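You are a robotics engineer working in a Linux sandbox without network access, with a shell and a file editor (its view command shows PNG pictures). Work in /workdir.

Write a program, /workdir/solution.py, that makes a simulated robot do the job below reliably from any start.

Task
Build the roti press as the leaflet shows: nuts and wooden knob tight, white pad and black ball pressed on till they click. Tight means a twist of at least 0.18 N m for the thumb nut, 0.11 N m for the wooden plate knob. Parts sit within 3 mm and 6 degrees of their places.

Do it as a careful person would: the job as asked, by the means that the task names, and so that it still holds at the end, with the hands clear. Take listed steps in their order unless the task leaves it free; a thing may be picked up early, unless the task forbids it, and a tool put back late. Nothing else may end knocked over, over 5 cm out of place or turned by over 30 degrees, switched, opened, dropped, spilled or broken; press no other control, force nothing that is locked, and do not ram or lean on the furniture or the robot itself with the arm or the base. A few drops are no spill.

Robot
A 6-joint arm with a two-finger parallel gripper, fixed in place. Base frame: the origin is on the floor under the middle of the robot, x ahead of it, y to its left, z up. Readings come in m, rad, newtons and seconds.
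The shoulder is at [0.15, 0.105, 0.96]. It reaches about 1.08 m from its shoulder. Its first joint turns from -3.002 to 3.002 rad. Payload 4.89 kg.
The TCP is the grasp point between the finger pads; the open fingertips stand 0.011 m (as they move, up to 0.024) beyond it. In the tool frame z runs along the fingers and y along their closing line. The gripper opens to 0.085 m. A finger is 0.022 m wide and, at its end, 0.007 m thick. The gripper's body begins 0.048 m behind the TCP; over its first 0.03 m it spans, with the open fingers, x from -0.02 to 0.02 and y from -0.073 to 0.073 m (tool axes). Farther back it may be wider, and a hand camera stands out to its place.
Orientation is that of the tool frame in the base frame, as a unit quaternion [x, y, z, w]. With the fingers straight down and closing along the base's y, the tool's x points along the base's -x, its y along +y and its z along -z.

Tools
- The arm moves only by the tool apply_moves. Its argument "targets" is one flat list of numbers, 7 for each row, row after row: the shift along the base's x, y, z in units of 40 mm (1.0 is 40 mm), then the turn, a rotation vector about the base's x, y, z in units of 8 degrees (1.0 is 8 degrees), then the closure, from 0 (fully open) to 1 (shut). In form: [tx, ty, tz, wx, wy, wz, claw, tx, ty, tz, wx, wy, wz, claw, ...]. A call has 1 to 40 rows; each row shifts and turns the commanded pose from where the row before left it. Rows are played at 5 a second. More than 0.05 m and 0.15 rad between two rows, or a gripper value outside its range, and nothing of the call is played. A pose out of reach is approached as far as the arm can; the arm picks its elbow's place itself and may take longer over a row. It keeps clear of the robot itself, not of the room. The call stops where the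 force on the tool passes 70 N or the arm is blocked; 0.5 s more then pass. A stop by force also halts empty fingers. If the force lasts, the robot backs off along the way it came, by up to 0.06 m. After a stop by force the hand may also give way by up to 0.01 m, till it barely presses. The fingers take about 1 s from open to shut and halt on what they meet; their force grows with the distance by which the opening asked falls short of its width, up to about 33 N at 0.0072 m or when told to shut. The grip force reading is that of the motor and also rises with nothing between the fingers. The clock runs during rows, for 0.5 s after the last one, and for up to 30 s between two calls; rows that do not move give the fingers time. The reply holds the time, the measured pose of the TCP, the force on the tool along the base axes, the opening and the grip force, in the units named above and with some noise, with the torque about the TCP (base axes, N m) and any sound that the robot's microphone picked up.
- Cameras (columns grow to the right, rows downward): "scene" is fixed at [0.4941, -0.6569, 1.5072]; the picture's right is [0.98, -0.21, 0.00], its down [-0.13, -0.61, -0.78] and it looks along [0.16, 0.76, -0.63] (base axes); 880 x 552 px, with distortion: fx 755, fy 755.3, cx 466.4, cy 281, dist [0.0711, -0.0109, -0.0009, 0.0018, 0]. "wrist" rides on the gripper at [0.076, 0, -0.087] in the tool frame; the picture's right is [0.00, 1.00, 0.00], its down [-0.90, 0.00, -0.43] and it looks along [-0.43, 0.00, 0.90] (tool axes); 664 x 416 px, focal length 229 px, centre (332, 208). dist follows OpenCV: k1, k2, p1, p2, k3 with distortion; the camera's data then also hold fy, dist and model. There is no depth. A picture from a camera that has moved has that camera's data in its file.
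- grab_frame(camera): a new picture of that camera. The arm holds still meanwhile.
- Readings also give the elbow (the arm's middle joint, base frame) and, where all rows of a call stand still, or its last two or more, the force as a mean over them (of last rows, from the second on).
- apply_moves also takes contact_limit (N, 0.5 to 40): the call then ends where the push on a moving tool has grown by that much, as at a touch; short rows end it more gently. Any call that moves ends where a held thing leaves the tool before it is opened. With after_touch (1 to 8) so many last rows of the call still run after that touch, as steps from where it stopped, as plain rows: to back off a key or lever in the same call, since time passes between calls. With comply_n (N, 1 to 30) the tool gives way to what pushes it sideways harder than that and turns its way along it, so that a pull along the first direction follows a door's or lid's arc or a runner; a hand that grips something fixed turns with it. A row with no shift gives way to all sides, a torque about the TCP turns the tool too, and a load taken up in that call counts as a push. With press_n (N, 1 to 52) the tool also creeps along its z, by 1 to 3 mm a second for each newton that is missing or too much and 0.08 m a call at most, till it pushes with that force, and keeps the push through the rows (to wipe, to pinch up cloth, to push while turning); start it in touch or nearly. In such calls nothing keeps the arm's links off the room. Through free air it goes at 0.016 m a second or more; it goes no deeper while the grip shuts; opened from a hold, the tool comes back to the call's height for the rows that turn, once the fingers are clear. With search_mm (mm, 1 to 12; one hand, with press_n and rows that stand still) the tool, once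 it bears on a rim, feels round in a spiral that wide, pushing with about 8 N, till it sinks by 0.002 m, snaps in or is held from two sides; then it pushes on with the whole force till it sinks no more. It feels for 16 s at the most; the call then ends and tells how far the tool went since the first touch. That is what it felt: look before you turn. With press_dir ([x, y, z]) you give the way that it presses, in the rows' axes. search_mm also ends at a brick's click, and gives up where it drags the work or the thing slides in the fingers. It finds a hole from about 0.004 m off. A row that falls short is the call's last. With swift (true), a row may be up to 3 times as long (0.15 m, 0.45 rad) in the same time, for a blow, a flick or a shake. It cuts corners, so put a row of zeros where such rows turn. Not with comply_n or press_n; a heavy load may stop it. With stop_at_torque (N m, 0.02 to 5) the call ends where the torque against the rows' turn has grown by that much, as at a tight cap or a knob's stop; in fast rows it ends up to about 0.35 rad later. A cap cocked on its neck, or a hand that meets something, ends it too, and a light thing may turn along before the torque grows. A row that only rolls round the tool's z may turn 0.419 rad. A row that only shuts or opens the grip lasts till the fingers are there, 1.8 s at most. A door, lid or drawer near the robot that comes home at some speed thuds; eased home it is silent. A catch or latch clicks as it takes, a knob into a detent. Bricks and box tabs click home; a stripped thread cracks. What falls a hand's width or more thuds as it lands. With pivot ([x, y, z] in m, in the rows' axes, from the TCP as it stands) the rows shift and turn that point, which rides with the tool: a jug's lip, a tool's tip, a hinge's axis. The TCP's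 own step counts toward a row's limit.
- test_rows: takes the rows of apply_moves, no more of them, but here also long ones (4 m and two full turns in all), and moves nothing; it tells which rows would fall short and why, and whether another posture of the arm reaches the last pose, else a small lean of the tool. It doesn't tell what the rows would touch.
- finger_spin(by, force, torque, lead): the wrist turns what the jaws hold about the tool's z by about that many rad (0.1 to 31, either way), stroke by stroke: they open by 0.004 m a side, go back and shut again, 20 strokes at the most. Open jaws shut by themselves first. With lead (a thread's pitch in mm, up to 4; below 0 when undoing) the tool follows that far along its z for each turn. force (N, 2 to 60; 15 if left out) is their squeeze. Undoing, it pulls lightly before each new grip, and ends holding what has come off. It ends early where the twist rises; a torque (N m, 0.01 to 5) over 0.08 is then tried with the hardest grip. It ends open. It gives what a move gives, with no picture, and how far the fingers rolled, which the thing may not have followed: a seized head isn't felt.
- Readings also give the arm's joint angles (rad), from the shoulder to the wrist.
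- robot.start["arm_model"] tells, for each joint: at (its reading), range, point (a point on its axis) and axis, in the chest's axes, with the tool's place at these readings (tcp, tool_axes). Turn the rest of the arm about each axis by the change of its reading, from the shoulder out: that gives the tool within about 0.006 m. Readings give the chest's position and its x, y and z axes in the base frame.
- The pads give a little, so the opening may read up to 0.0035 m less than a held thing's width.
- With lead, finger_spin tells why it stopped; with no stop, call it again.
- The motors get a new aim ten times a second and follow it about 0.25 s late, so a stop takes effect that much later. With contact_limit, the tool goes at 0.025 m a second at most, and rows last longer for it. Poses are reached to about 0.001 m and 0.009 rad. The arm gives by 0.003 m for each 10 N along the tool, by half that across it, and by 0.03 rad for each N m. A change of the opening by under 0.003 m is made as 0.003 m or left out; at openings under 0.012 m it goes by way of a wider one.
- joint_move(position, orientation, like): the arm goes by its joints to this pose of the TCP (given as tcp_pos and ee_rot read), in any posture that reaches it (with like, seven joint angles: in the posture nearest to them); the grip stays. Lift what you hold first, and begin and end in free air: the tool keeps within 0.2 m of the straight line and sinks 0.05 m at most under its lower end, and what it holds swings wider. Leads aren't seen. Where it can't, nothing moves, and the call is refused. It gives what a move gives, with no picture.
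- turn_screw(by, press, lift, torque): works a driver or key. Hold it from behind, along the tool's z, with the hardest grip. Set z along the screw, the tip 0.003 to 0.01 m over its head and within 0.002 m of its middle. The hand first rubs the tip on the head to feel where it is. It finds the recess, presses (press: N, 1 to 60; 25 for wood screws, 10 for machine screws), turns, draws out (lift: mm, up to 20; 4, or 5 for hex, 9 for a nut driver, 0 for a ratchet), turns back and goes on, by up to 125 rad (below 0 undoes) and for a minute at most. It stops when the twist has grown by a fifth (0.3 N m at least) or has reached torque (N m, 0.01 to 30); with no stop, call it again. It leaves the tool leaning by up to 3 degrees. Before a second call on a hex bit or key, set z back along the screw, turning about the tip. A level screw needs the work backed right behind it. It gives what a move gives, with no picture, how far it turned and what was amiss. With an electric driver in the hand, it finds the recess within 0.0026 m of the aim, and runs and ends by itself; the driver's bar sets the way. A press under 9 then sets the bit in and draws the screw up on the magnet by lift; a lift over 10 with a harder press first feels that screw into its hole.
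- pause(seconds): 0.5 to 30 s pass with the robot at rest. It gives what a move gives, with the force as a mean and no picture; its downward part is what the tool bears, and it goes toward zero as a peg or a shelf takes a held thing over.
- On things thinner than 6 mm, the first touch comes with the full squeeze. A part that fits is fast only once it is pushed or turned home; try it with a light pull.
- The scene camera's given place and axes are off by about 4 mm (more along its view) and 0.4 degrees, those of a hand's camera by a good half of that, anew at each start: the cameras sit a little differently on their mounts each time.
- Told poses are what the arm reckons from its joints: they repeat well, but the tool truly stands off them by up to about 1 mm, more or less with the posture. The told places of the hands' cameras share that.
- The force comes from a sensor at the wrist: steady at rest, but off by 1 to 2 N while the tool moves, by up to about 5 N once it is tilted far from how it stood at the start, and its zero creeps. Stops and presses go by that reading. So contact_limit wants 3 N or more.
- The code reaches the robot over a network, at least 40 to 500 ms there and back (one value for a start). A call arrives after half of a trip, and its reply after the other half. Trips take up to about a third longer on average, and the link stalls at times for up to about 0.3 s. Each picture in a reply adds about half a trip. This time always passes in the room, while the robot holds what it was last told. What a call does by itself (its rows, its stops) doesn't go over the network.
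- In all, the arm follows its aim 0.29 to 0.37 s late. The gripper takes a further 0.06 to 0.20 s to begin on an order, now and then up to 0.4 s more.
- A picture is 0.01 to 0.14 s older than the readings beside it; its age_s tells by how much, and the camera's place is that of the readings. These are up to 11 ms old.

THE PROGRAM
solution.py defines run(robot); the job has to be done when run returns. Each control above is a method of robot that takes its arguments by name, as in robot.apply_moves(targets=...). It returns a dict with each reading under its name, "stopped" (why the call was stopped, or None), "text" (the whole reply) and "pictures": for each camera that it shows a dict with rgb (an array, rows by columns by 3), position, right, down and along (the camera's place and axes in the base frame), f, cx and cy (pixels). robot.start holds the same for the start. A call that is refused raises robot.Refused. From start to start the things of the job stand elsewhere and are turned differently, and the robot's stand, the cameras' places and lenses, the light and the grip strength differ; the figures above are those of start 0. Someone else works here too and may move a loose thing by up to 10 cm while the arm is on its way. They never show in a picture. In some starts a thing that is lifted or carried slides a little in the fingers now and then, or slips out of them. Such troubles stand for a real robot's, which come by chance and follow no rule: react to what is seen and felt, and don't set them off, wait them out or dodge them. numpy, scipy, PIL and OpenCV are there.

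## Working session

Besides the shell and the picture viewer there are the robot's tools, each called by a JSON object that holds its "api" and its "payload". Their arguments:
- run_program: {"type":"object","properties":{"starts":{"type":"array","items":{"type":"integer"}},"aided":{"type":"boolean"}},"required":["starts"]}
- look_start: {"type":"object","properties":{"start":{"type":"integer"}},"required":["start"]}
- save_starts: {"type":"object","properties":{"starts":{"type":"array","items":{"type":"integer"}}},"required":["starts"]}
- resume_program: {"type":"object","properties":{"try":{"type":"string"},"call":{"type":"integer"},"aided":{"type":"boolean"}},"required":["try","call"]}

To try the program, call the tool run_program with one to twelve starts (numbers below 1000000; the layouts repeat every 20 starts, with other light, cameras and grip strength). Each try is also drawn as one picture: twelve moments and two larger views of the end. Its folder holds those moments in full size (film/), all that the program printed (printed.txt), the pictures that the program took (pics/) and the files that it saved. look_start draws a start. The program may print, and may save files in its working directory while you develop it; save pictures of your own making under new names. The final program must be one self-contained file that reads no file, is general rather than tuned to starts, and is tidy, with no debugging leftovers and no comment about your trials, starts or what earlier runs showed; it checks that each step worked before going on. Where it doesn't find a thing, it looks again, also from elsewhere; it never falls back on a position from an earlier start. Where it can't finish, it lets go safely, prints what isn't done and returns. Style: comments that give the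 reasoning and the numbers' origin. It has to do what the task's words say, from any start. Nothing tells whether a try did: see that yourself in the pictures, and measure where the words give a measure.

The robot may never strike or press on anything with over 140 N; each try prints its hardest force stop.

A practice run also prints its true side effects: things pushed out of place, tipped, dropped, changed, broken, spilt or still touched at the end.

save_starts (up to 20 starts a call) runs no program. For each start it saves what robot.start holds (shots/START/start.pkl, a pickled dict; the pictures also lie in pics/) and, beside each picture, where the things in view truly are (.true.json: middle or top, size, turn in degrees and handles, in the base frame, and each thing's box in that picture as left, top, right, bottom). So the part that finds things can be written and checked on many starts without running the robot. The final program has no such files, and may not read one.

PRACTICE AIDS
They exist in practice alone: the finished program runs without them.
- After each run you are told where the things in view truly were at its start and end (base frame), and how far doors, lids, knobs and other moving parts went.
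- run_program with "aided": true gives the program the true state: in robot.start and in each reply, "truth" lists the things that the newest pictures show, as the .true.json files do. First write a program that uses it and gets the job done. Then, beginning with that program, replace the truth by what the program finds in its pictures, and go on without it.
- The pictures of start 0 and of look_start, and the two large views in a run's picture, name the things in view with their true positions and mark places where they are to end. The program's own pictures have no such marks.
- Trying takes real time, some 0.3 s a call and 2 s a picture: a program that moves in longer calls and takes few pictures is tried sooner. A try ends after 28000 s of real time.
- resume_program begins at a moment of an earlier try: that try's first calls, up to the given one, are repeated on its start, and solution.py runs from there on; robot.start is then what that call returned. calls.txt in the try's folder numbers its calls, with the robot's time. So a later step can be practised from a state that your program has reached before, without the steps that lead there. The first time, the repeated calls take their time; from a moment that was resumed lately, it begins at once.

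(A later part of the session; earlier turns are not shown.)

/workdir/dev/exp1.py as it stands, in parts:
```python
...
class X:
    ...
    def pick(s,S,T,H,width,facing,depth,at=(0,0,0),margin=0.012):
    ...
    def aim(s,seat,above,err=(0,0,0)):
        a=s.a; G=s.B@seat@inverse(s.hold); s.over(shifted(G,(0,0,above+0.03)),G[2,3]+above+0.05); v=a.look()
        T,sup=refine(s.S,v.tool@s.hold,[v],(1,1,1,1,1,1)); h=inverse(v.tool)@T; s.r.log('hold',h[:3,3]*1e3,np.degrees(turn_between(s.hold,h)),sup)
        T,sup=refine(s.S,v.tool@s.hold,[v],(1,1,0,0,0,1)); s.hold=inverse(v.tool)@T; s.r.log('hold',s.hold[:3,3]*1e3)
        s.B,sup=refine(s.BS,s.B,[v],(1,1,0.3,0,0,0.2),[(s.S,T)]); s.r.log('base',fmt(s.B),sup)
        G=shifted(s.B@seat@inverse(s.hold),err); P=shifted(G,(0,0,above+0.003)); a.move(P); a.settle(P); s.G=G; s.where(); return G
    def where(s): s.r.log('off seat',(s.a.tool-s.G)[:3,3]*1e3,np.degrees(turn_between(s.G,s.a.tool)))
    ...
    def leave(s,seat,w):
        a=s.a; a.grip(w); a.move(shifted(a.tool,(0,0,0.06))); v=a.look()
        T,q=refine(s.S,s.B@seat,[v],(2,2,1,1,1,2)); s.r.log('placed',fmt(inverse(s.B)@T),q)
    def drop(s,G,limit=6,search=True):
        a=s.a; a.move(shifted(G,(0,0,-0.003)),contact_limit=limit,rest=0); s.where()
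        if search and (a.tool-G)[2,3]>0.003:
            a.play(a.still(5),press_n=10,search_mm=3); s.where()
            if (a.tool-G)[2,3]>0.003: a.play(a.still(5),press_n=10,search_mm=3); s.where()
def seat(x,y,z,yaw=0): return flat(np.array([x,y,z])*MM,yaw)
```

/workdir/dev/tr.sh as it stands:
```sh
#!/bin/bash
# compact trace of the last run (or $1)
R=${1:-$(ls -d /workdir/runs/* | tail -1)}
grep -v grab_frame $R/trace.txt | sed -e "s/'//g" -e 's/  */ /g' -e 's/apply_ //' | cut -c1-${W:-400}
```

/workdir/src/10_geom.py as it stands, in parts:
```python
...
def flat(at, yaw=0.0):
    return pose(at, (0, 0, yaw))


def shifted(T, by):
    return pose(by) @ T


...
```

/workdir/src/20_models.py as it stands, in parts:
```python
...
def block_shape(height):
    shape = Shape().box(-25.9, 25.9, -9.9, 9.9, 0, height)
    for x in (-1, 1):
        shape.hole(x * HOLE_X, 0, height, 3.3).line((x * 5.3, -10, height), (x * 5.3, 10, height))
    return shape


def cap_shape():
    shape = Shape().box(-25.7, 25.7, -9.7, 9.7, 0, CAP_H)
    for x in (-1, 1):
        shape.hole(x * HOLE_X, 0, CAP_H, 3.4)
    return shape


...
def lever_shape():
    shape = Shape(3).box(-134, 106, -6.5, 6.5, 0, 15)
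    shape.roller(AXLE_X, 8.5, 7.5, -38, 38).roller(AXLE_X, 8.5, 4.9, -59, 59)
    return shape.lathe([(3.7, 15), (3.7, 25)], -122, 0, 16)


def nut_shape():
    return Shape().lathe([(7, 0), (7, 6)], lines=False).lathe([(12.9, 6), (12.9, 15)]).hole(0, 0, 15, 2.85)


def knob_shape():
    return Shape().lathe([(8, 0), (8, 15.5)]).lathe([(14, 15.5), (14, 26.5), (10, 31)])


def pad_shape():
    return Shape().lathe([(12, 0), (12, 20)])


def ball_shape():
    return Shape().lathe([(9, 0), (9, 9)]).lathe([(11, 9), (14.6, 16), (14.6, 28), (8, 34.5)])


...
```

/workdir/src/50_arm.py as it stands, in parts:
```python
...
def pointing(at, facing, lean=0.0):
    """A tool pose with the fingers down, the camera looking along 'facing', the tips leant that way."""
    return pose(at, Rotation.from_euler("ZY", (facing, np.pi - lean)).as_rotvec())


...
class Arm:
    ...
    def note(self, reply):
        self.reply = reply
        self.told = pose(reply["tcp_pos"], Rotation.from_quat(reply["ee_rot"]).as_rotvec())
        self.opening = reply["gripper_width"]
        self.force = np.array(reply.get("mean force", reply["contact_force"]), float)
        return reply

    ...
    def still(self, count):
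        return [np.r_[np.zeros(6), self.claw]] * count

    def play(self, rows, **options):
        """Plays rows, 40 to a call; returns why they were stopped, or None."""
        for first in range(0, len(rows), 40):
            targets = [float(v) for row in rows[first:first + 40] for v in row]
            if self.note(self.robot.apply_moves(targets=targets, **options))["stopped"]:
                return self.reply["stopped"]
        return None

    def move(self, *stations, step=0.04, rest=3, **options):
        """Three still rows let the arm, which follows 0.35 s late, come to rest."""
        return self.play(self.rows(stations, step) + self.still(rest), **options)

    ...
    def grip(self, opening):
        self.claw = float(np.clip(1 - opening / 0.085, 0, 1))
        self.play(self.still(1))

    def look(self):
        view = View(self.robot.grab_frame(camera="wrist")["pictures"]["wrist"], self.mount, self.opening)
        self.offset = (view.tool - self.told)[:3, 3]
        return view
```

{"api": "resume_program", "payload": {"try": "005_start4", "call": 23, "aided": true}}

```text
start 4: the program ran to its end; ended at 585 s after 140 calls; force stops 0; side effects: none; picture: runs/006_start4/film.png
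truly, at the start (base frame, m): roti press base middle [0.482, 0.326, 0.792], turned -44.0 degrees; upper press plate middle [0.17, 0.511, 0.757], turned -131.0 degrees; press lever middle [0.278, 0.484, 0.757], turned 49.0 degrees; low bearing block middle [0.675, 0.18, 0.754], turned -52.0 degrees; bearing cap middle [0.505, 0.138, 0.746], turned 132.0 degrees; low bearing block middle [0.726, 0.121, 0.754], turned -50.0 degrees; bearing cap middle [0.633, 0.039, 0.75], turned -48.0 degrees; tall bearing block middle [0.872, 0.256, 0.764], turned 35.0 degrees; bearing cap middle [0.615, 0.145, 0.75], turned -60.0 degrees; tall bearing block middle [0.743, 0.177, 0.768], turned -81.0 degrees; bearing cap middle [0.679, 0.08, 0.75], turned -52.0 degrees; thumb nut middle [0.684, -0.019, 0.751], turned 131.0 degrees; thumb nut middle [0.731, 0.021, 0.751], turned 131.0 degrees; thumb nut middle [0.777, 0.062, 0.751], turned 131.0 degrees; thumb nut middle [0.832, 0.083, 0.751], turned -151.0 degrees; pressure pad middle [0.535, 0.057, 0.754], turned 131.0 degrees
truly, at the end (base frame, m): roti press base middle [0.481, 0.326, 0.792], turned -44.0 degrees; upper press plate middle [0.466, 0.34, 0.797], turned -45.0 degrees; press lever middle [0.278, 0.484, 0.757], turned 49.0 degrees; low bearing block middle [0.438, 0.438, 0.782], turned -45.0 degrees; bearing cap middle [0.505, 0.138, 0.746], turned 132.0 degrees; low bearing block middle [0.368, 0.367, 0.782], turned -45.0 degrees; bearing cap middle [0.437, 0.438, 0.799], turned -44.0 degrees; tall bearing block middle [0.872, 0.256, 0.764], turned 35.0 degrees; bearing cap middle [0.615, 0.145, 0.75], turned -60.0 degrees; tall bearing block middle [0.743, 0.177, 0.768], turned -81.0 degrees; bearing cap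 middle [0.368, 0.366, 0.799], turned -44.0 degrees; thumb nut middle [0.426, 0.449, 0.813], turned 104.0 degrees; thumb nut middle [0.356, 0.377, 0.813], turned 105.0 degrees; thumb nut middle [0.777, 0.062, 0.751], turned 131.0 degrees; thumb nut middle [0.832, 0.083, 0.751], turned -151.0 degrees; pressure pad middle [0.535, 0.057, 0.754], turned 131.0 degrees
t: 272.8
tcp_pos: [0.4261, 0.4489, 0.8368]
ee_rot: [0.823, 0.569, 0.005, -0.007]
contact_force: [0.0, 0.0, -0.1]
mean force: [0.21, -0.29, -0.1]
wrist_torque: [0.0, -0.01, 0.0]
gripper_width: 0.0384
gripper_force: 0.1
joint angles: [0.648, 0.424, 0.0, 1.904, 2.34, 1.557, 2.58]
elbow: [0.195, 0.1109, 1.3471]
chest position: [0.0002, -0.0, 0.96]
chest axes: [[1.0, 0.0, 0.0], [0.0, 1.0, 0.0], [0.0, 0.0, 1.0]]
fingers rolled: 18.151
strokes: 7 ['stopped', 'text', 't', 'tcp_pos', 'ee_rot', 'contact_force', 'mean force', 'wrist_torque', 'gripper_width', 'gripper_force', 'joint angles', 'elbow', 'chest position', 'chest axes', 'fingers rolled', 'strokes', 'truth', 'pictures']
t: 478.8
tcp_pos: [0.3558, 0.3764, 0.838]
ee_rot: [0.829, 0.559, 0.001, 0.001]
contact_force: [0.6, 0.3, -0.1]
mean force: [0.28, 0.34, -0.09]
wrist_torque: [-0.03, 0.07, 0.01]
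gripper_width: 0.0384
gripper_force: 0.0
joint angles: [0.623, 0.236, 0.0, 2.18, 2.419, 1.574, 2.58]
elbow: [0.1369, 0.064, 1.3731]
chest position: [0.0002, -0.0, 0.96]
chest axes: [[1.0, 0.0, 0.0], [0.0, 1.0, 0.0], [0.0, 0.0, 1.0]]
fingers rolled: 18.151
strokes: 7 ['stopped', 'text', 't', 'tcp_pos', 'ee_rot', 'contact_force', 'mean force', 'wrist_torque', 'gripper_width', 'gripper_force', 'joint angles', 'elbow', 'chest position', 'chest axes', 'fingers rolled', 'strokes', 'truth', 'pictures']
```

```bash
cd /workdir; dev/tr.sh | grep -E "^ |contact_limit|press_n|finger" | cut -c1-380
```

```text
 part [664.5 169.8 744.0 | -54.7 t0.0] 0.923524358839993
#5 {contact_limit: 8, d: 1:[ -0.65 -0.32 -24.96]/[-0.11 -0.46 0.05]/c0.62} t44 [665.2 170.1 775.2] F [ 0. -0.2 0.4] M [0.03 0. 0. ] w31.9/0
 gripped [664.9 169.5 744.0 | -54.5 t0.0] 0.8476578131584862
 hold [-0.4 0.07 31.14]
 hold [-0.22 -0. 30.69] [ 0.16 -0.25 -0.15] 1.0
 hold [-0.39 -0. 31.14]
 base [481.7 324.7 739.6 | -43.9 t0.0] 0.6346761765791916
 off seat [-0.17 -0.3 47.22] [0.17 0.08 0.4 ]
#21 {contact_limit: 6, d: 2:[ 0.17 0.3 -50.22]/[-0.17 -0.08 -0.4 ]/c1.00} t65 [369.1 366.3 845.6] F [-0.5 -1. -0.7] M [0. 0.05 0.01] w19.9/36 stopped in row 1: the force on the tool changed by as much as was asked; the commanded pose now lies on the rows line, as far along as the tool got
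 off seat [-0.57 -0.5 42.72] [0.06 0.12 0.4 ]
#22 {press_n: 10, search_mm: 3, d: 5:[0. 0. 0.]/[0. 0. 0.]/c1.00} t72 [368.4 366.3 803.2] F [-1.83 -1.68 3.03] M [ 0.03 -0.01 0.03] w19.9/35 the tool went since the first touch: [-0.0012, 0.0004, -0.0314] stopped in row 5: it sank and bears again, or is held from two sides; the commanded pose is now the measured one
 off seat [-1.27 -0.5 0.32] [ 0.12 -0.02 -1.34]
 placed [-110.9 -49.3 32.7 | -1.0 t0.4] 0.8331969382084115
 part [155.3 494.2 744.0 | -130.9 t0.0] 0.6209753085092408
#29 {contact_limit: 8, d: 1:[ 0.06 0.65 -24.73]/[ 0.1 0.05 -0.05]/c0.67} t83 [175.4 518.1 780. ] F [ 0.3 -0.3 0.4] M [0.06 0.03 0.02] w27.3/0
 gripped [155.4 494.5 744.0 | -131.2 t0.0] 0.6249470544544262
 hold [29.71 0.16 35.32]
 hold [30.04 0.54 35.69] [ 0.81 -0.13 -0.13] 0.7154820937745178
 hold [29.88 0. 35.32]
 base [481.2 324.1 739.7 | -43.9 t0.0] 0.9615384615384616
 off seat [ 0.3 -0.35 23.37] [ 0.04 -0.14 -0.09]
#45 {contact_limit: 6, d: 1:[ -0.3 0.35 -26.37]/[-0.04 0.14 0.09]/c1.00} t106 [459.9 345.9 819.3] F [ 0.2 -0.3 -4.7] M [0.06 0.04 0.02] w14.1/36 stopped in row 1: the force on the tool changed by as much as was asked; the commanded pose now lies on the rows line, as far along as the tool got
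 off seat [-0.5 -0.15 -0.83] [ 0.04 -0.14 -0.09]
 placed [-0.1 -0.4 44.2 | -0.7 t0.5] 0.8406726347751617
 part [632.4 38.7 744.0 | 132.1 t0.0] 0.9055266065242816
#52 {contact_limit: 8, d: 1:[ 0.41 0.13 -25.75]/[ 0.07 0.15 -0.02]/c0.25} t118 [632.9 39.6 767.9] F [ 0.1 -0.5 0.6] M [ 0.06 -0.01 0.02] w64.5/0
 gripped [632.1 39.1 744.0 | 132.5 t0.0] 0.8947930112947213
 hold [-0.19 0.22 22.86]
 hold [-0.42 0.22 22.97] [ 0.03 -1.3 -0.05] 0.9517834592171615
 hold [-0.19 0.22 22.86]
 base [481.5 324.9 739.9 | -44.0 t0.0] 0.47321876455073375
 off seat [ 0.23 -0.14 25.81] [0.16 0.01 0.17]
#67 {contact_limit: 6, d: 1:[ -0.23 0.14 -28.81]/[-0.16 -0.01 -0.17]/c1.00} t140 [438. 437.7 816.1] F [ 0.4 -0.3 1.3] M [0.06 0.04 0.01] w52.1/35 stopped in row 1: the force on the tool changed by as much as was asked; the commanded pose now lies on the rows line, as far along as the tool got
 off seat [ 0.13 -0.04 0.11] [-0.14 0.13 -0.08]
 placed [-109.8 49.7 53.6 | 179.2 t1.5] 0.8169014084507042
 part [679.1 79.5 744.0 | 128.2 t0.0] 0.883399815190113
#74 {contact_limit: 8, d: 1:[ -0.07 -0.09 -24.17]/[-0.29 0.14 0.01]/c0.25} t152 [679.4 80.3 768.3] F [ 0.7 -0.2 0.4] M [0.04 0.11 0.03] w64.9/0
 gripped [679.1 78.9 744.0 | 128.8 t0.0] 0.8235113289075885
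 hold [ 0.09 0.07 23.16]
 hold [-0.12 0.15 23.3 ] [-0.13 -0.98 0.01] 0.8846153846153846
 hold [ 0.1 0.15 23.16]
 base [480.7 324.4 740.2 | -44.2 t0.0] 0.6128883290275191
 off seat [ 0.32 0.23 26.54] [-0.35 -0.17 0.12]
#90 {contact_limit: 6, d: 1:[ -0.32 -0.23 -29.54]/[ 0.35 0.17 -0.12]/c1.00} t175 [368.6 366.1 816.1] F [ 0.3 -0.1 1.1] M [0.02 0.04 0.02] w52.1/35 stopped in row 1: the force on the tool changed by as much as was asked; the commanded pose now lies on the rows line, as far along as the tool got
 off seat [-0.38 -0.07 -0.36] [0.13 0.16 0.12]
 placed [-109.3 -50.0 53.5 | -179.9 t1.4] 0.8309859154929577
 part [683.5 -20.4 744.0 | 29.0 t0.0] 0.9100018182707219
#97 {contact_limit: 8, d: 1:[ 0.1 -0.12 -24.59]/[ 0.28 -0.16 0.19]/c0.55} t187 [684.4 -19.3 773.9] F [-0.1 -0.2 0.4] M [ 0.04 -0.02 0. ] w38.0/0
 gripped [683.4 -20.1 744.0 | 29.0 t0.0] 0.7608695652173914
 hold [-0.21 -0.01 28.96]
 hold [-0.21 -0. 28.41] [ 0.01 -0.3 -0. ] 0.782608695652174
 hold [-0.56 0.01 28.96]
 base [481.2 324.9 740.0 | -44.2 t0.0] 0.639768620320297
 off seat [-0.02 -0.22 13.81] [-0.22 0.1 -0.06]
#110 {contact_limit: 4, d: 1:[ 0.02 0.22 -16.81]/[ 0.22 -0.1 0.06]/c1.00} t206 [426.3 448.9 840.4] F [ 0.2 -0.3 1. ] M [ 0.03 0.02 -0.01] w25.2/36 stopped in row 1: the force on the tool changed by as much as was asked; the commanded pose now lies on the rows line, as far along as the tool got
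 off seat [0.18 0.18 5.21] [-0.19 -0.01 -0.06]
#111 finger {by: 25.0, torque: 0.25, lead: 1.0} t273 [426.1 448.9 836.8] F [ 0.21 -0.29 -0.1 ] M [ 0. -0.01 0. ] w38.4/0 fingers rolled: 18.151 strokes: 7
 off seat [-0.02 0.18 1.61] [ -0.21 1.2 -139.45]
#112 finger {by: 25.0, torque: 0.25, lead: 1.0} t338 [425.7 449. 835.7] F [ 0.1 -0.38 -0.08] M [ 0.05 -0.02 0.01] w38.4/0 fingers rolled: 15.708 strokes: 6
 off seat [-0.42 0.28 0.51] [ 0.48 0.31 -139.39]
#113 finger {by: 25.0, torque: 0.25, lead: 1.0} t375 [425.6 448.6 835.2] F [-0.01 -0.31 0.13] M [ 0.03 -0.02 0.01] w38.4/0 fingers rolled: 3.91 strokes: 4 stopped: the twist at the wrist rose to the torque asked for
 off seat [-0.52 -0.12 0.01] [ 0.25 -1.28 28.61]
 placed [-125.8 49.4 66.2 | 72.5 t0.2] 0.9
 part [730.1 20.5 744.0 | 28.9 t0.0] 0.9285714285714286
#120 {contact_limit: 8, d: 1:[ 0.78 -0.13 -25.68]/[-0. 0. 0.12]/c0.55} t388 [731.4 20.8 772.6] F [-0.2 0.1 0.4] M [-0.02 -0.05 0. ] w38.4/0
 gripped [730.2 20.5 744.0 | 28.9 t0.0] 0.782608695652174
 hold [ 0.59 0.04 28.81]
 hold [ 0.34 0.13 28.61] [-0.05 -0.01 0. ] 0.782608695652174
 hold [ 0.2 0.12 28.81]
 base [480.2 324.4 740.0 | -44.2 t0.0] 0.712226064550447
 off seat [-0.38 0.07 12.2 ] [-0.01 0. 0.06]
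#133 {contact_limit: 4, d: 1:[ 0.38 -0.07 -15.2 ]/[ 0.01 -0. -0.06]/c1.00} t406 [357. 377.5 840.6] F [ 0. -0.2 1.4] M [0.02 0.05 0. ] w25.2/36 stopped in row 1: the force on the tool changed by as much as was asked; the commanded pose now lies on the rows line, as far along as the tool got
 off seat [-0.08 0.07 5.9 ] [ 0.02 -0.11 -0.44]
#134 {press_n: 8, search_mm: 3, d: 5:[0. 0. 0.]/[0. 0. 0.]/c1.00} t412 [356.8 377.3 840.3] F [-0.15 -0.56 7.82] M [ 0.02 0.02 -0.02] w25.2/36 the tool went since the first touch: [-0.0001, -0.0002, -0.0003] stopped in row 5: it sank and bears again, or is held from two sides; the commanded pose is now the measured one
 off seat [-0.28 -0.13 5.6 ] [ 0.46 -0.47 -0.78]
#135 finger {by: 25.0, torque: 0.25, lead: 1.0} t479 [355.8 376.4 838. ] F [ 0.28 0.34 -0.09] M [-0.03 0.07 0.01] w38.4/0 fingers rolled: 18.151 strokes: 7
 off seat [-1.28 -1.03 3.3 ] [ 0.18 -0.1 -140.34]
#136 finger {by: 25.0, torque: 0.25, lead: 1.0} t544 [356.3 376.9 836.1] F [0.15 0.27 0.13] M [-0.07 0.02 0.02] w38.4/0 fingers rolled: 15.708 strokes: 6
 off seat [-0.78 -0.53 1.4 ] [ -0.36 0.23 -140.24]
#137 finger {by: 25.0, torque: 0.25, lead: 1.0} t582 [356.3 377.1 835.8] F [ 0. -0.06 0.11] M [ 0.04 -0.01 0.01] w38.4/0 fingers rolled: 3.91 strokes: 4 stopped: the twist at the wrist rose to the torque asked for
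 off seat [-0.78 -0.33 1.1 ] [-0.1 0.34 30.76]
 placed [-125.8 -49.8 66.4 | 72.6 t0.2] 0.8732394366197183
```

```bash
cd /workdir; tail -2 runs/006_start4/calls.txt; ls -l --time-style=full-iso runs/006_start4/pics | sed -n '2p;$p' | cut -c30-; cat > solution.py <<'EOF'
exec(open('/workdir/dev/exp1.py').read())
def spin(x,tq):
    a=x.a
    for k in range(5):
        r=a.note(x.r.finger_spin(by=31.0,torque=tq,lead=1.0)); x.where()
        if r['stopped'] or 'twist' in r['text']: break
def probe(x,tq):
    a=x.a; a.grip(0); a.play(a.still(4)); a.look()
    a.play([np.r_[0,0,0,0,0,-0.1,1]]*25,stop_at_torque=tq); x.where(); a.play(a.still(4)); a.look()
def run(robot):
    x=X(robot); a=x.a; S=block_shape(49); x.B=flat([0.4812,0.3246,0.740],-44.1*DEG)
    a.claw=0.55; a.move(shifted(a.tool,(0,0,0.05)))
    x.pick(knob_shape(),flat([.5858,-.0022,0.744],0.3),0.031,0.028,0,0.015)
    st=seat(0,-50.5,52,0.3+44*DEG); G=x.aim(st,0.010); x.drop(G,limit=4,search=False); spin(x,0.17); probe(x,0.17); x.leave(st,0.04)
    x.pick(pad_shape(),flat([.5342,.0563,0.744],0.5),0.020,0.024,0,0.012)
    st=seat(0,0,52,0); G=x.aim(st,0.010); x.drop(G,limit=4,search=False)
    a.play(a.still(10),press_n=12); x.where(); a.play(a.still(10),press_n=20); x.where(); a.play(a.still(10),press_n=30); x.where(); a.look()
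    a.move(shifted(a.tool,(0,0,0.002)),contact_limit=4); x.where(); x.leave(st,0.034)
    for (px,py,yaw),y in (((.7436,.1764,-81.3),50),((.8715,.255,35),-50)):
        x.pick(S,flat([px,py,0.744 if y>0 else 0.74],yaw*DEG),0.049,0.020,0,0.018)
        st=seat(110,y,32); G=x.aim(st,0.072); x.drop(G); x.leave(st,0.03)
    x.pick(lever_shape(),flat([.2834,.4898,0.744],49.5*DEG),0.015,0.013,0,0.012,at=(0.022,0,0),margin=0.016)
    st=seat(0,0,73); G=x.aim(st,0.025); x.drop(G,search=False); x.leave(st,0.025)
    for (px,py,pz,yaw),y in (((.6144,.1445,.744,120),50),((.5045,.137,.74,132),-50)):
        x.pick(cap_shape(),flat([px,py,pz],yaw*DEG),0.013,0.020,0 if y>0 else np.pi,0.0045,at=(0,0,0),margin=0.008)
        st=seat(110,y,81,np.pi if y>0 else 0); G=x.aim(st,0.023); x.drop(G); x.leave(st,0.03)
    for (px,py),y,err in (((.7769,.0613),50,(0.002,0,0)),((.8315,.082),-50,(0.0,0.0013,0))):
        x.pick(nut_shape(),flat([px,py,0.744],0.5),0.015,0.026,0,0.010)
        st=seat(126,y,94,0.5+44*DEG); G=x.aim(st,0.010,err); x.drop(G,limit=4,search=False)
        if (a.tool-G)[2,3]>0.007: a.play(a.still(5),press_n=8,search_mm=3); x.where()
        spin(x,0.27); probe(x,0.27); x.leave(st,0.036)
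    x.pick(ball_shape(),flat([.6372,-.0613,0.744],0.3),0.0345,0.029,0,0.02)
    st=seat(-122,0,88,np.pi/2); G=x.aim(st,0.010); x.drop(G,limit=4,search=False)
    a.play(a.still(10),press_n=25,search_mm=3); x.where(); a.look()
    a.move(shifted(a.tool,(0,0,0.002)),contact_limit=4); x.where(); x.leave(st,0.04)
    for yaw in (0,0.8,1.6):
        a.move(pointing((0.48,0.326,0.93),yaw)); a.look()
    a.move(pointing((0.45,0.29,0.90),0.8,0.5)); a.look()
EOF
```

```text
162 585.1 s apply_moves
163 585.2 s grab_frame
00 1970-01-01 00:00:00.000000000 +0000 030_wrist.json
88 1970-01-01 00:00:00.000000000 +0000 199_wrist.png
```

{"api": "resume_program", "payload": {"try": "006_start4", "call": 140, "aided": true}}

```text
start 4: the program ran to its end; ended at 1354 s after 254 calls; force stops 0; side effects: none; picture: runs/007_start4/film.png
truly, at the start (base frame, m): roti press base middle [0.482, 0.326, 0.792], turned -44.0 degrees; upper press plate middle [0.17, 0.511, 0.757], turned -131.0 degrees; press lever middle [0.278, 0.484, 0.757], turned 49.0 degrees; low bearing block middle [0.675, 0.18, 0.754], turned -52.0 degrees; bearing cap middle [0.505, 0.138, 0.746], turned 132.0 degrees; low bearing block middle [0.726, 0.121, 0.754], turned -50.0 degrees; bearing cap middle [0.633, 0.039, 0.75], turned -48.0 degrees; tall bearing block middle [0.872, 0.256, 0.764], turned 35.0 degrees; bearing cap middle [0.615, 0.145, 0.75], turned -60.0 degrees; tall bearing block middle [0.743, 0.177, 0.768], turned -81.0 degrees; bearing cap middle [0.679, 0.08, 0.75], turned -52.0 degrees; thumb nut middle [0.684, -0.019, 0.751], turned 131.0 degrees; thumb nut middle [0.731, 0.021, 0.751], turned 131.0 degrees; thumb nut middle [0.777, 0.062, 0.751],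 turned 131.0 degrees; thumb nut middle [0.832, 0.083, 0.751], turned -151.0 degrees; pressure pad middle [0.535, 0.057, 0.754], turned 131.0 degrees
truly, at the end (base frame, m): roti press base middle [0.484, 0.325, 0.792], turned -45.0 degrees; upper press plate middle [0.467, 0.339, 0.797], turned -46.0 degrees; press lever middle [0.473, 0.337, 0.827], turned -45.0 degrees; low bearing block middle [0.441, 0.437, 0.782], turned -45.0 degrees; bearing cap middle [0.528, 0.213, 0.836], turned -46.0 degrees; low bearing block middle [0.37, 0.367, 0.782], turned -45.0 degrees; bearing cap middle [0.44, 0.437, 0.799], turned -45.0 degrees; tall bearing block middle [0.527, 0.212, 0.796], turned -44.0 degrees; bearing cap middle [0.598, 0.284, 0.836], turned -46.0 degrees; tall bearing block middle [0.597, 0.284, 0.796], turned -45.0 degrees; bearing cap middle [0.37, 0.367, 0.799], turned -45.0 degrees; thumb nut middle [0.429, 0.449, 0.813], turned 104.0 degrees; thumb nut middle [0.731, 0.021, 0.751], turned 131.0 degrees; thumb nut middle [0.609, 0.272, 0.849], turned 146.0 degrees; thumb nut middle [0.533, 0.207, 0.85], turned -164.0 degrees; pressure pad middle [0.483, 0.324, 0.804], turned 59.0 degrees
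```

```bash
cd /workdir; dev/tr.sh | grep -E "^ (off|placed|base)|contact_limit: [46]|press_n|finger|torque|sound|heard" | sed -e 's/stopped in row .: the force on the tool changed.*/TOUCH/' -e 's/; the commanded pose.*//' -e 's/d: [^}]*}/}/' | cut -c1-300
```

```text
 base [480.6 324.2 740.1 | -44.1 t0.0] 0.6242729445665574
 off seat [-0.09 0.22 13.14] [-0. 0.02 -0.1 ]
#15 {contact_limit: 4, } t407 [446.6 289.1 838.1] F [ 0.1 -0.1 1.4] M [ 0.01 -0.03 0.02] w27.5/35 TOUCH
 off seat [0.11 0.22 5.74] [ 0.02 -0.1 -0.1 ]
#16 finger {by: 31.0, torque: 0.17, lea} t474 [446. 289.5 836.4] F [0.24 0.26 0.04] M [-0.01 -0.01 0. ] w41.2/0 fingers rolled: 18.326 strokes: 7
 off seat [-0.49 0.62 4.04] [ 0.39 -0.61 -149.73]
#17 finger {by: 31.0, torque: 0.17, lea} t540 [445.5 289.2 836.4] F [-0.02 0.2 0.05] M [-0.03 0. -0.02] w41.2/0 fingers rolled: 15.708 strokes: 6
 off seat [-0.99 0.32 4.04] [ 0.26 -0.79 -149.58]
#18 finger {by: 31.0, torque: 0.17, lea} t578 [446.2 289.3 836.6] F [ 0.16 -0.01 0.07] M [-0.03 -0.04 0.02] w40.7/0 fingers rolled: 3.665 strokes: 4 stopped: the twist at the wrist rose to the torque asked for
 off seat [-0.29 0.42 4.24] [-0.25 -0.71 -9.67]
#22 {stop_at_torque: 0.17, } t582 [446.1 289.2 836.7] F [ 0. -0.2 -0.2] M [ 0.03 -0.01 -0.06] w27.3/36 stopped in row 3: the torque grew by the amount asked
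 off seat [-0.35 0.56 4.55] [ -0.27 -0.59 -11.28]
 placed [-1.4 -51.2 51.6 | 61.2 t0.4] 0.8167243414834845
 base [481.1 324.9 740.0 | -44.1 t0.0] 0.5302740183210745
 off seat [-0.32 0.49 13.05] [ 0.06 -0.02 -0.12]
#47 {contact_limit: 4, } t616 [481. 325.9 833.5] F [0.4 0.1 1.1] M [ 0.01 -0.01 0.03] w23.1/36 TOUCH
 off seat [-0.32 0.29 8.95] [ 0.06 -0.02 -0.12]
#48 {press_n: 12, } t619 [481.1 325.9 833.5] F [-2.11 -0.94 11.41] M [-0.1 0.07 0.01] w23.1/36
 off seat [-0.22 0.29 8.95] [-0.05 0.03 -0.12]
#49 {press_n: 20, } t622 [481.2 326. 833.4] F [-3.72 -1.52 19.24] M [-0.16 0.16 0. ] w23.1/36
 off seat [-0.12 0.39 8.85] [-0.05 0.03 -0.12]
#50 {press_n: 30, } t625 [481.3 326.2 833.1] F [-3.62 -1.04 28.56] M [-0.17 0.15 -0.03] w23.1/36
 off seat [-0.02 0.59 8.55] [ 0.01 -0.12 -0.12]
#52 {contact_limit: 4, } t626 [481.4 326.2 833.2] F [-3.26 -1.13 21.08] M [ 0. -0.01 0.02] w23.1/36 TOUCH
 off seat [-0.18 0.42 8.76] [ 0.06 -0.02 0.03]
 placed [-0.1 -1.8 51.9 | -0.1 t0.1] 0.8761194612270777
 base [480.9 324.7 740.2 | -44.1 t0.0] 0.7006153021290871
 off seat [-0.02 -0.13 75.91] [-0.17 0.03 0.03]
#74 {contact_limit: 6, } t659 [595. 285.1 826.9] F [0.1 0.2 1.1] M [-0.06 0.01 0.03] w19.9/36 TOUCH
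 off seat [ 0.28 0.07 -0.29] [-0.06 -0.01 0.03]
 placed [109.5 49.9 32.8 | -0.2 t0.3] 0.8876154959498278
 base [481.2 323.2 740.2 | -44.0 t0.0] 0.5174846691351559
 off seat [-0.59 0.05 74.88] [-0.33 -0.15 0.41]
#97 {contact_limit: 6, } t695 [526.9 211.8 827. ] F [0.4 0. 0.7] M [0.01 0.01 0.02] w19.9/36 TOUCH
 off seat [ 0.51 0.25 -0.72] [ 0.05 0.19 -0.1 ]
 placed [108.9 -49.5 33.4 | -0.0 t0.5] 0.8513717112837486
 base [480.8 324.9 740.1 | -44.1 t0.0] 0.5771531703843694
 off seat [-0.6 -0.8 27.99] [ 0.34 -0.08 0.05]
#116 {contact_limit: 6, } t724 [497.7 310.5 842.9] F [ 0. -0.2 1.7] M [-0.18 -0.18 0. ] w14.1/36 TOUCH
 off seat [ 0.9 -0.2 1.99] [-0.54 -0.71 0. ]
 placed [-2.0 0.6 73.6 | -0.0 t0.8] 0.7267080745341615
 base [481.2 324.6 740.3 | -44.1 t0.0] 0.6719373332794536
 off seat [-0.11 -0. 25.89] [-0.3 0.19 0.28]
#135 {contact_limit: 6, } t754 [595.8 284.9 863.9] F [0.2 0.3 1.1] M [0.01 0.08 0.01] w19.9/36 TOUCH
 off seat [-0.21 0.3 9.69] [ 0. -0.3 -0.12]
#136 {press_n: 10, search_mm: 3, } t761 [594. 283.8 863.9] F [-0.86 -0.66 7.71] M [0. 0.07 0.02] w19.9/36 the tool went since the first touch: [-0.0017, -0.001, 0.0002] stopped in row 5: it sank and bears again, or is held from two sides
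 off seat [-2.01 -0.8 9.69] [ 0.55 -0.77 0.13]
#137 {press_n: 10, search_mm: 3, } t778 [595.5 283.9 863.3] F [ 0.25 -0.25 7.33] M [ 0.02 0.08 -0.01] w19.9/36 the tool went since the first touch: [0.0012, 0.0005, -0.0003]
 off seat [-0.51 -0.7 9.09] [ 0.72 -0.35 0.54]
 placed [109.8 51.0 81.1 | 179.8 t0.2] 0.5464772799211157
 base [481.5 324.6 740.3 | -43.9 t0.0] 0.5882645802719095
 off seat [ 0.27 0.82 25.43] [0.11 0.07 0.25]
#160 {contact_limit: 6, } t817 [528.2 213.3 876.4] F [ 0.7 0.4 -0.7] M [-0.04 0.09 -0.02] w19.9/36 TOUCH
 off seat [ 0.17 0.72 21.33] [-0.29 -0.02 -0.11]
#161 {press_n: 10, search_mm: 3, } t824 [526.1 212. 864.9] F [-0.98 -1.29 6.67] M [0.03 0.11 0.04] w19.9/36 the tool went since the first touch: [-0.0019, -0.0011, 0.0003] stopped in row 5: it sank and bears again, or is held from two sides
 off seat [-1.93 -0.58 9.83] [ 0.24 -0.85 -0. ]
#162 {press_n: 10, search_mm: 3, } t832 [527.9 213.8 864.5] F [0.13 0.33 7.28] M [ 0.04 0. -0.02] w19.9/36 the tool went since the first touch: [0.0016, 0.0016, 0.0] stopped in row 5: it sank and bears again, or is held from two sides
 off seat [-0.13 1.22 9.43] [ 0.22 0.64 -0.11]
 placed [110.5 -49.6 81.2 | 0.7 t0.4] 0.6084376316496722
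 base [482.0 324.4 740.4 | -43.8 t0.0] 0.5888788975936959
 off seat [ 0.24 0.12 13.1 ] [ 0.07 0.01 -0.1 ]
#183 {contact_limit: 4, } t863 [610.9 274.7 871.6] F [0.8 0. 0.2] M [0.03 0.07 0. ] w25.2/36 TOUCH
 off seat [0.24 0.22 9. ] [ 0.07 0.01 -0.1 ]
#184 {press_n: 8, search_mm: 3, } t873 [608.2 273.4 868.7] F [ 0.71 -0.08 6.97] M [0.02 0.14 0. ] w25.2/36 the tool went since the first touch: [-0.0027, -0.0014, -0.0031] stopped in row 5: it sank and bears again, or is held from two sides
 off seat [-2.46 -1.08 6.1 ] [ 0.35 -0.16 -0.1 ]
#185 finger {by: 31.0, torque: 0.27, lea} t940 [607.5 273.5 873.2] F [ 0.87 0.25 -0.55] M [-0.02 0.12 -0.01] w38.4/0 fingers rolled: 18.675 strokes: 7
 off seat [-3.16 -0.98 10.6 ] [ -1.29 -0.47 -169.69]
#186 finger {by: 31.0, torque: 0.27, lea} t1004 [607.8 273.3 875. ] F [ 0.55 0.44 -0.33] M [-0.03 0.02 0.01] w38.4/0 fingers rolled: 15.708 strokes: 6
 off seat [-2.86 -1.18 12.4 ] [ -2.32 -0.56 -169.53]
#187 finger {by: 31.0, torque: 0.27, lea} t1058 [604.6 278.1 880.9] F [ 0.38 1.34 -0.18] M [-0.07 0.11 0. ] w0.0/28 fingers rolled: 9.425 strokes: 4 stopped: the grip shut on nothing
 off seat [-6.06 3.62 18.3 ] [ 0.36 1.28 10.92]
#191 {stop_at_torque: 0.27, } t1066 [604.7 277.9 881. ] F [ 0.8 0.3 -0.3] M [-0.02 0.08 -0.02] w0.0/29
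 off seat [-6.02 3.77 18.09] [ 0.58 1.2 -8.89]
 placed [129.6 50.6 95.0 | 72.7 t0.2] 0.6901408450704225
 base [482.7 323.4 740.2 | -44.4 t0.0] 0.5338546498428969
 off seat [ 0.68 0.2 12.65] [ 0.03 -0.38 -0.18]
#212 {contact_limit: 4, } t1096 [538.8 200.9 869.8] F [ 0.8 0.5 -0.3] M [-0.05 0.11 0. ] w26.0/36 TOUCH
 off seat [ 0.58 -0.7 6.25] [-0.08 -0.4 -0.18]
#213 finger {by: 31.0, torque: 0.27, lea} t1164 [538.2 200.6 871.7] F [ 0.65 0.27 -0.07] M [-0.01 0.07 0.01] w38.9/0 fingers rolled: 18.675 strokes: 7
 off seat [-0.02 -1. 8.15] [ -1.32 -0.43 -169.62]
#214 finger {by: 31.0, torque: 0.27, lea} t1228 [537.2 200.1 875.3] F [ 1.23 0.16 -0.27] M [0.03 0.1 0. ] w39.3/0 fingers rolled: 15.708 strokes: 6
 off seat [-1.02 -1.5 11.75] [ -0.28 0.36 -169.63]
#215 finger {by: 31.0, torque: 0.27, lea} t1281 [539.9 200.4 883.7] F [ 1.71 -0.89 8.74] M [-0.02 0.07 -0.02] w0.0/29 fingers rolled: 9.425 strokes: 4 stopped: the grip shut on nothing
 off seat [ 1.68 -1.2 20.15] [ 0.51 0.12 10.48]
#219 {stop_at_torque: 0.27, } t1290 [539.9 200.9 883.2] F [ 0.9 -0.2 -0.2] M [ 0.05 0.07 -0.03] w0.0/29
 off seat [ 1.37 -0.73 19.62] [ 0.55 -0.14 -9.54]
 placed [125.3 -50.5 93.9 | 72.6 t0.0] 0.17686974834706204
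 base [482.6 323.4 740.2 | -44.6 t0.0] 0.5449281854441316
 off seat [ 0.26 -0.23 12.54] [-0.13 0.09 -0.34]
#240 {contact_limit: 4, } t1320 [396.2 410.7 874.7] F [1. 0.1 1.4] M [-0.01 0.08 0. ] w31.5/36 TOUCH
 off seat [-0.24 0.57 7.64] [-0.13 0.09 -0.34]
#241 {press_n: 25, search_mm: 3, } t1338 [397.4 413.5 874.5] F [ 0.48 -0.4 7.62] M [ 0.12 0.12 -0.02] w31.5/36 the tool went since the first touch: [0.0012, 0.0028, -0.0002]
 off seat [0.96 3.37 7.44] [ 0.24 0.12 -0.55]
#243 {contact_limit: 4, } t1339 [398.1 412.6 874.4] F [0.31 0.12 0.69] M [ 0.04 0.04 -0.03] w31.5/36
 off seat [1.68 2.52 7.38] [ 0.24 0.12 -0.55]
 placed [-122.1 -0.3 87.9 | 90.0 t0.1] 0.35949282117602627
```

```bash
cd /workdir; ls; ls src dev runs; wc -l src/* dev/*.py; cat src/00_head.py src/10_geom.py
```

```text
dev
pics
runs
shots
solution.py
src
start0
v
dev:
__pycache__
cam.py
ex.py
exp1.py
fitdims.py
lib.py
m0.py
m1.py
m2.py
m3.py
m4.py
m5.py
mont.py
mount4.npy
tr.sh

runs:
002_start4
003_start4
004_start4
005_start4
006_start4
007_start4

src:
00_head.py
10_geom.py
20_models.py
30_view.py
50_arm.py
    8 src/00_head.py
  155 src/10_geom.py
   94 src/20_models.py
  137 src/30_view.py
   98 src/50_arm.py
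   17 dev/cam.py
   34 dev/ex.py
   40 dev/exp1.py
   56 dev/fitdims.py
   42 dev/lib.py
   39 dev/m0.py
   21 dev/m1.py
   33 dev/m2.py
   26 dev/m3.py
   18 dev/m4.py
   29 dev/m5.py
   11 dev/mont.py
  858 total
import cv2
import numpy as np
from scipy.spatial import ConvexHull
from scipy.spatial.transform import Rotation

MM = 0.001
DEG = np.pi / 180
UP = np.array([0.0, 0.0, 1.0])


# ---------------------------------------------------------------- poses and shapes
# A pose is a 4 x 4 matrix that takes a thing's own axes to the robot's base frame.

def pose(at=(0, 0, 0), turn=(0, 0, 0)):
    """The pose with its origin at a point, turned by a rotation vector."""
    T = np.eye(4)
    T[:3, :3] = Rotation.from_rotvec(turn).as_matrix()
    T[:3, 3] = at
    return T


def flat(at, yaw=0.0):
    return pose(at, (0, 0, yaw))


def shifted(T, by):
    return pose(by) @ T


def inverse(T):
    return np.linalg.inv(T)


def apply(T, points):
    return np.asarray(points, float) @ T[:3, :3].T + T[:3, 3]


def yaw_of(T):
    return np.arctan2(T[1, 0], T[0, 0])


def tilt_of(T):
    return np.arccos(np.clip(T[2, 2], -1, 1))


def turn_between(A, B):
    """The rotation vector, in base axes, that turns pose A into pose B."""
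    return Rotation.from_matrix(B[:3, :3] @ A[:3, :3].T).as_rotvec()


def wrap(angle, period=2 * np.pi):
    return (angle + period / 2) % period - period / 2


def unit(v):
    return v / np.maximum(np.linalg.norm(v, axis=-1, keepdims=True), 1e-12)


def heading(yaw):
    return np.array([np.cos(yaw), np.sin(yaw), 0.0])


class Shape:
    """Convex solids, and points along the lines on them that can show as edges in a picture.

    The builders take millimetres.  Each edge point keeps its direction and the normals of the two
    faces that meet there: a crease shows if either faces the camera, a smooth seam only where it
    is the outline.
    """

    def __init__(self, spacing=2.0):
        self.spacing = spacing
        self.edge_rows = np.zeros((0, 13))
        self.planes, self.corners = [], []

    def line(self, a, b, n1=UP, n2=UP, crease=True):
        a, b = np.array(a, float), np.array(b, float)
        count = max(1, round(np.linalg.norm(b - a) / self.spacing))
        along = a + (b - a) * ((np.arange(count) + 0.5) / count)[:, None]
        rest = np.tile(np.r_[unit(b - a), n1, n2, crease], (count, 1))
        self.edge_rows = np.vstack([self.edge_rows, np.c_[along * MM, rest]])
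        return self

    def loop(self, points, normal=UP):
        for a, b in zip(points, np.roll(points, -1, 0)):
            self.line(a, b, normal, normal)
        return self

    def hole(self, x, y, z, radius, normal=UP):
        return self.loop(circle(radius, z, 16) + [x, y, 0], normal)

    def loft(self, rings, lines=True):
        """A convex solid through rings of equally many corners."""
        rings = np.array(rings, float)
        corners = rings.reshape(-1, 3) * MM
        self.corners.append(corners)
        self.planes.append(np.unique(ConvexHull(corners).equations.round(6), axis=0))
        if not lines:
            return self
        middle = rings.mean((0, 1))
        following = np.roll(rings, -1, 1)

        def outward(normal, on):
            return unit(normal) * np.sign(np.sum(normal * (on - middle), -1, keepdims=True))

        sides = outward(np.cross(following[:-1] - rings[1:], following[1:] - rings[:-1]), rings[1:])
        ends = [outward(np.cross(r - r.mean(0), f - r.mean(0)).sum(0), r[0]) + 0 * r
                for r, f in ((rings[0], following[0]), (rings[-1], following[-1]))]
        faces = np.concatenate([ends[:1], sides, ends[1:]])
        for k, m in np.ndindex(rings.shape[:2]):
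            seams = [(following[k, m], faces[k, m], faces[k + 1, m])]
            if k + 1 < len(rings):
                seams.append((rings[k + 1, m], sides[k, m - 1], sides[k, m]))
            for end, n1, n2 in seams:
                # Faces that meet at over 40 degrees differ enough in shade to show their seam.
                self.line(rings[k, m], end, n1, n2, n1 @ n2 < np.cos(40 * DEG))
        return self

    def box(self, x0, x1, y0, y1, z0, z1, lines=True):
        return self.loft([oblong(x0, x1, y0, y1, z) for z in (z0, z1)], lines)

    def lathe(self, profile, x=0, y=0, sides=32, lines=True):
        """A round solid about an upright axis; the profile is (radius, height) pairs."""
        return self.loft([circle(r, z, sides) + [x, y, 0] for r, z in profile], lines)

    def roller(self, x, z, radius, y0, y1):
        """A cylinder that lies along y."""
        return self.loft([circle(radius, y, 24)[:, [0, 2, 1]] + [x, 0, z] for y in (y0, y1)])

    def hides(self, eye, points):
        """Which points lie behind the solids as seen from the eye (all in the shape's own axes)."""
        hidden = np.zeros(len(points), bool)
        for planes in self.planes:
            # The solid is shrunk by 0.15 mm, so that it does not hide its own edges.
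            start = planes[:, :3] @ eye + planes[:, 3] + 0.15 * MM
            rate = (points - eye) @ planes[:, :3].T
            cut = -start / np.where(np.abs(rate) < 1e-12, 1e-12, rate)
            enters = np.where(rate < 0, cut, 0).max(1)
            hidden |= enters < np.where(rate >= 0, cut, 1).min(1).clip(max=1)
        return hidden

    def distance(self, points):
        """How far points (in the shape's own axes) are from the solids, at least; below 0 inside."""
        return np.min([(points @ p[:, :3].T + p[:, 3]).max(-1) for p in self.planes], 0)

    def edges(self, eye):
        """The edge points that show from the eye, and their directions."""
        rows = self.edge_rows
        towards = eye - rows[:, :3]
        front1 = np.sum(towards * rows[:, 6:9], 1) > 0
        front2 = np.sum(towards * rows[:, 9:12], 1) > 0
        rows = rows[(front1 != front2) | (front1 & (rows[:, 12] > 0))]
        rows = rows[~self.hides(eye, rows[:, :3])]
        return rows[:, :3], rows[:, 3:6]


def circle(radius, z, sides):
    angles = np.arange(sides) * 2 * np.pi / sides
    return np.c_[radius * np.cos(angles), radius * np.sin(angles), np.full(sides, float(z))]


def oblong(x0, x1, y0, y1, z):
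    return np.array([(x0, y0, z), (x1, y0, z), (x1, y1, z), (x0, y1, z)], float)
```

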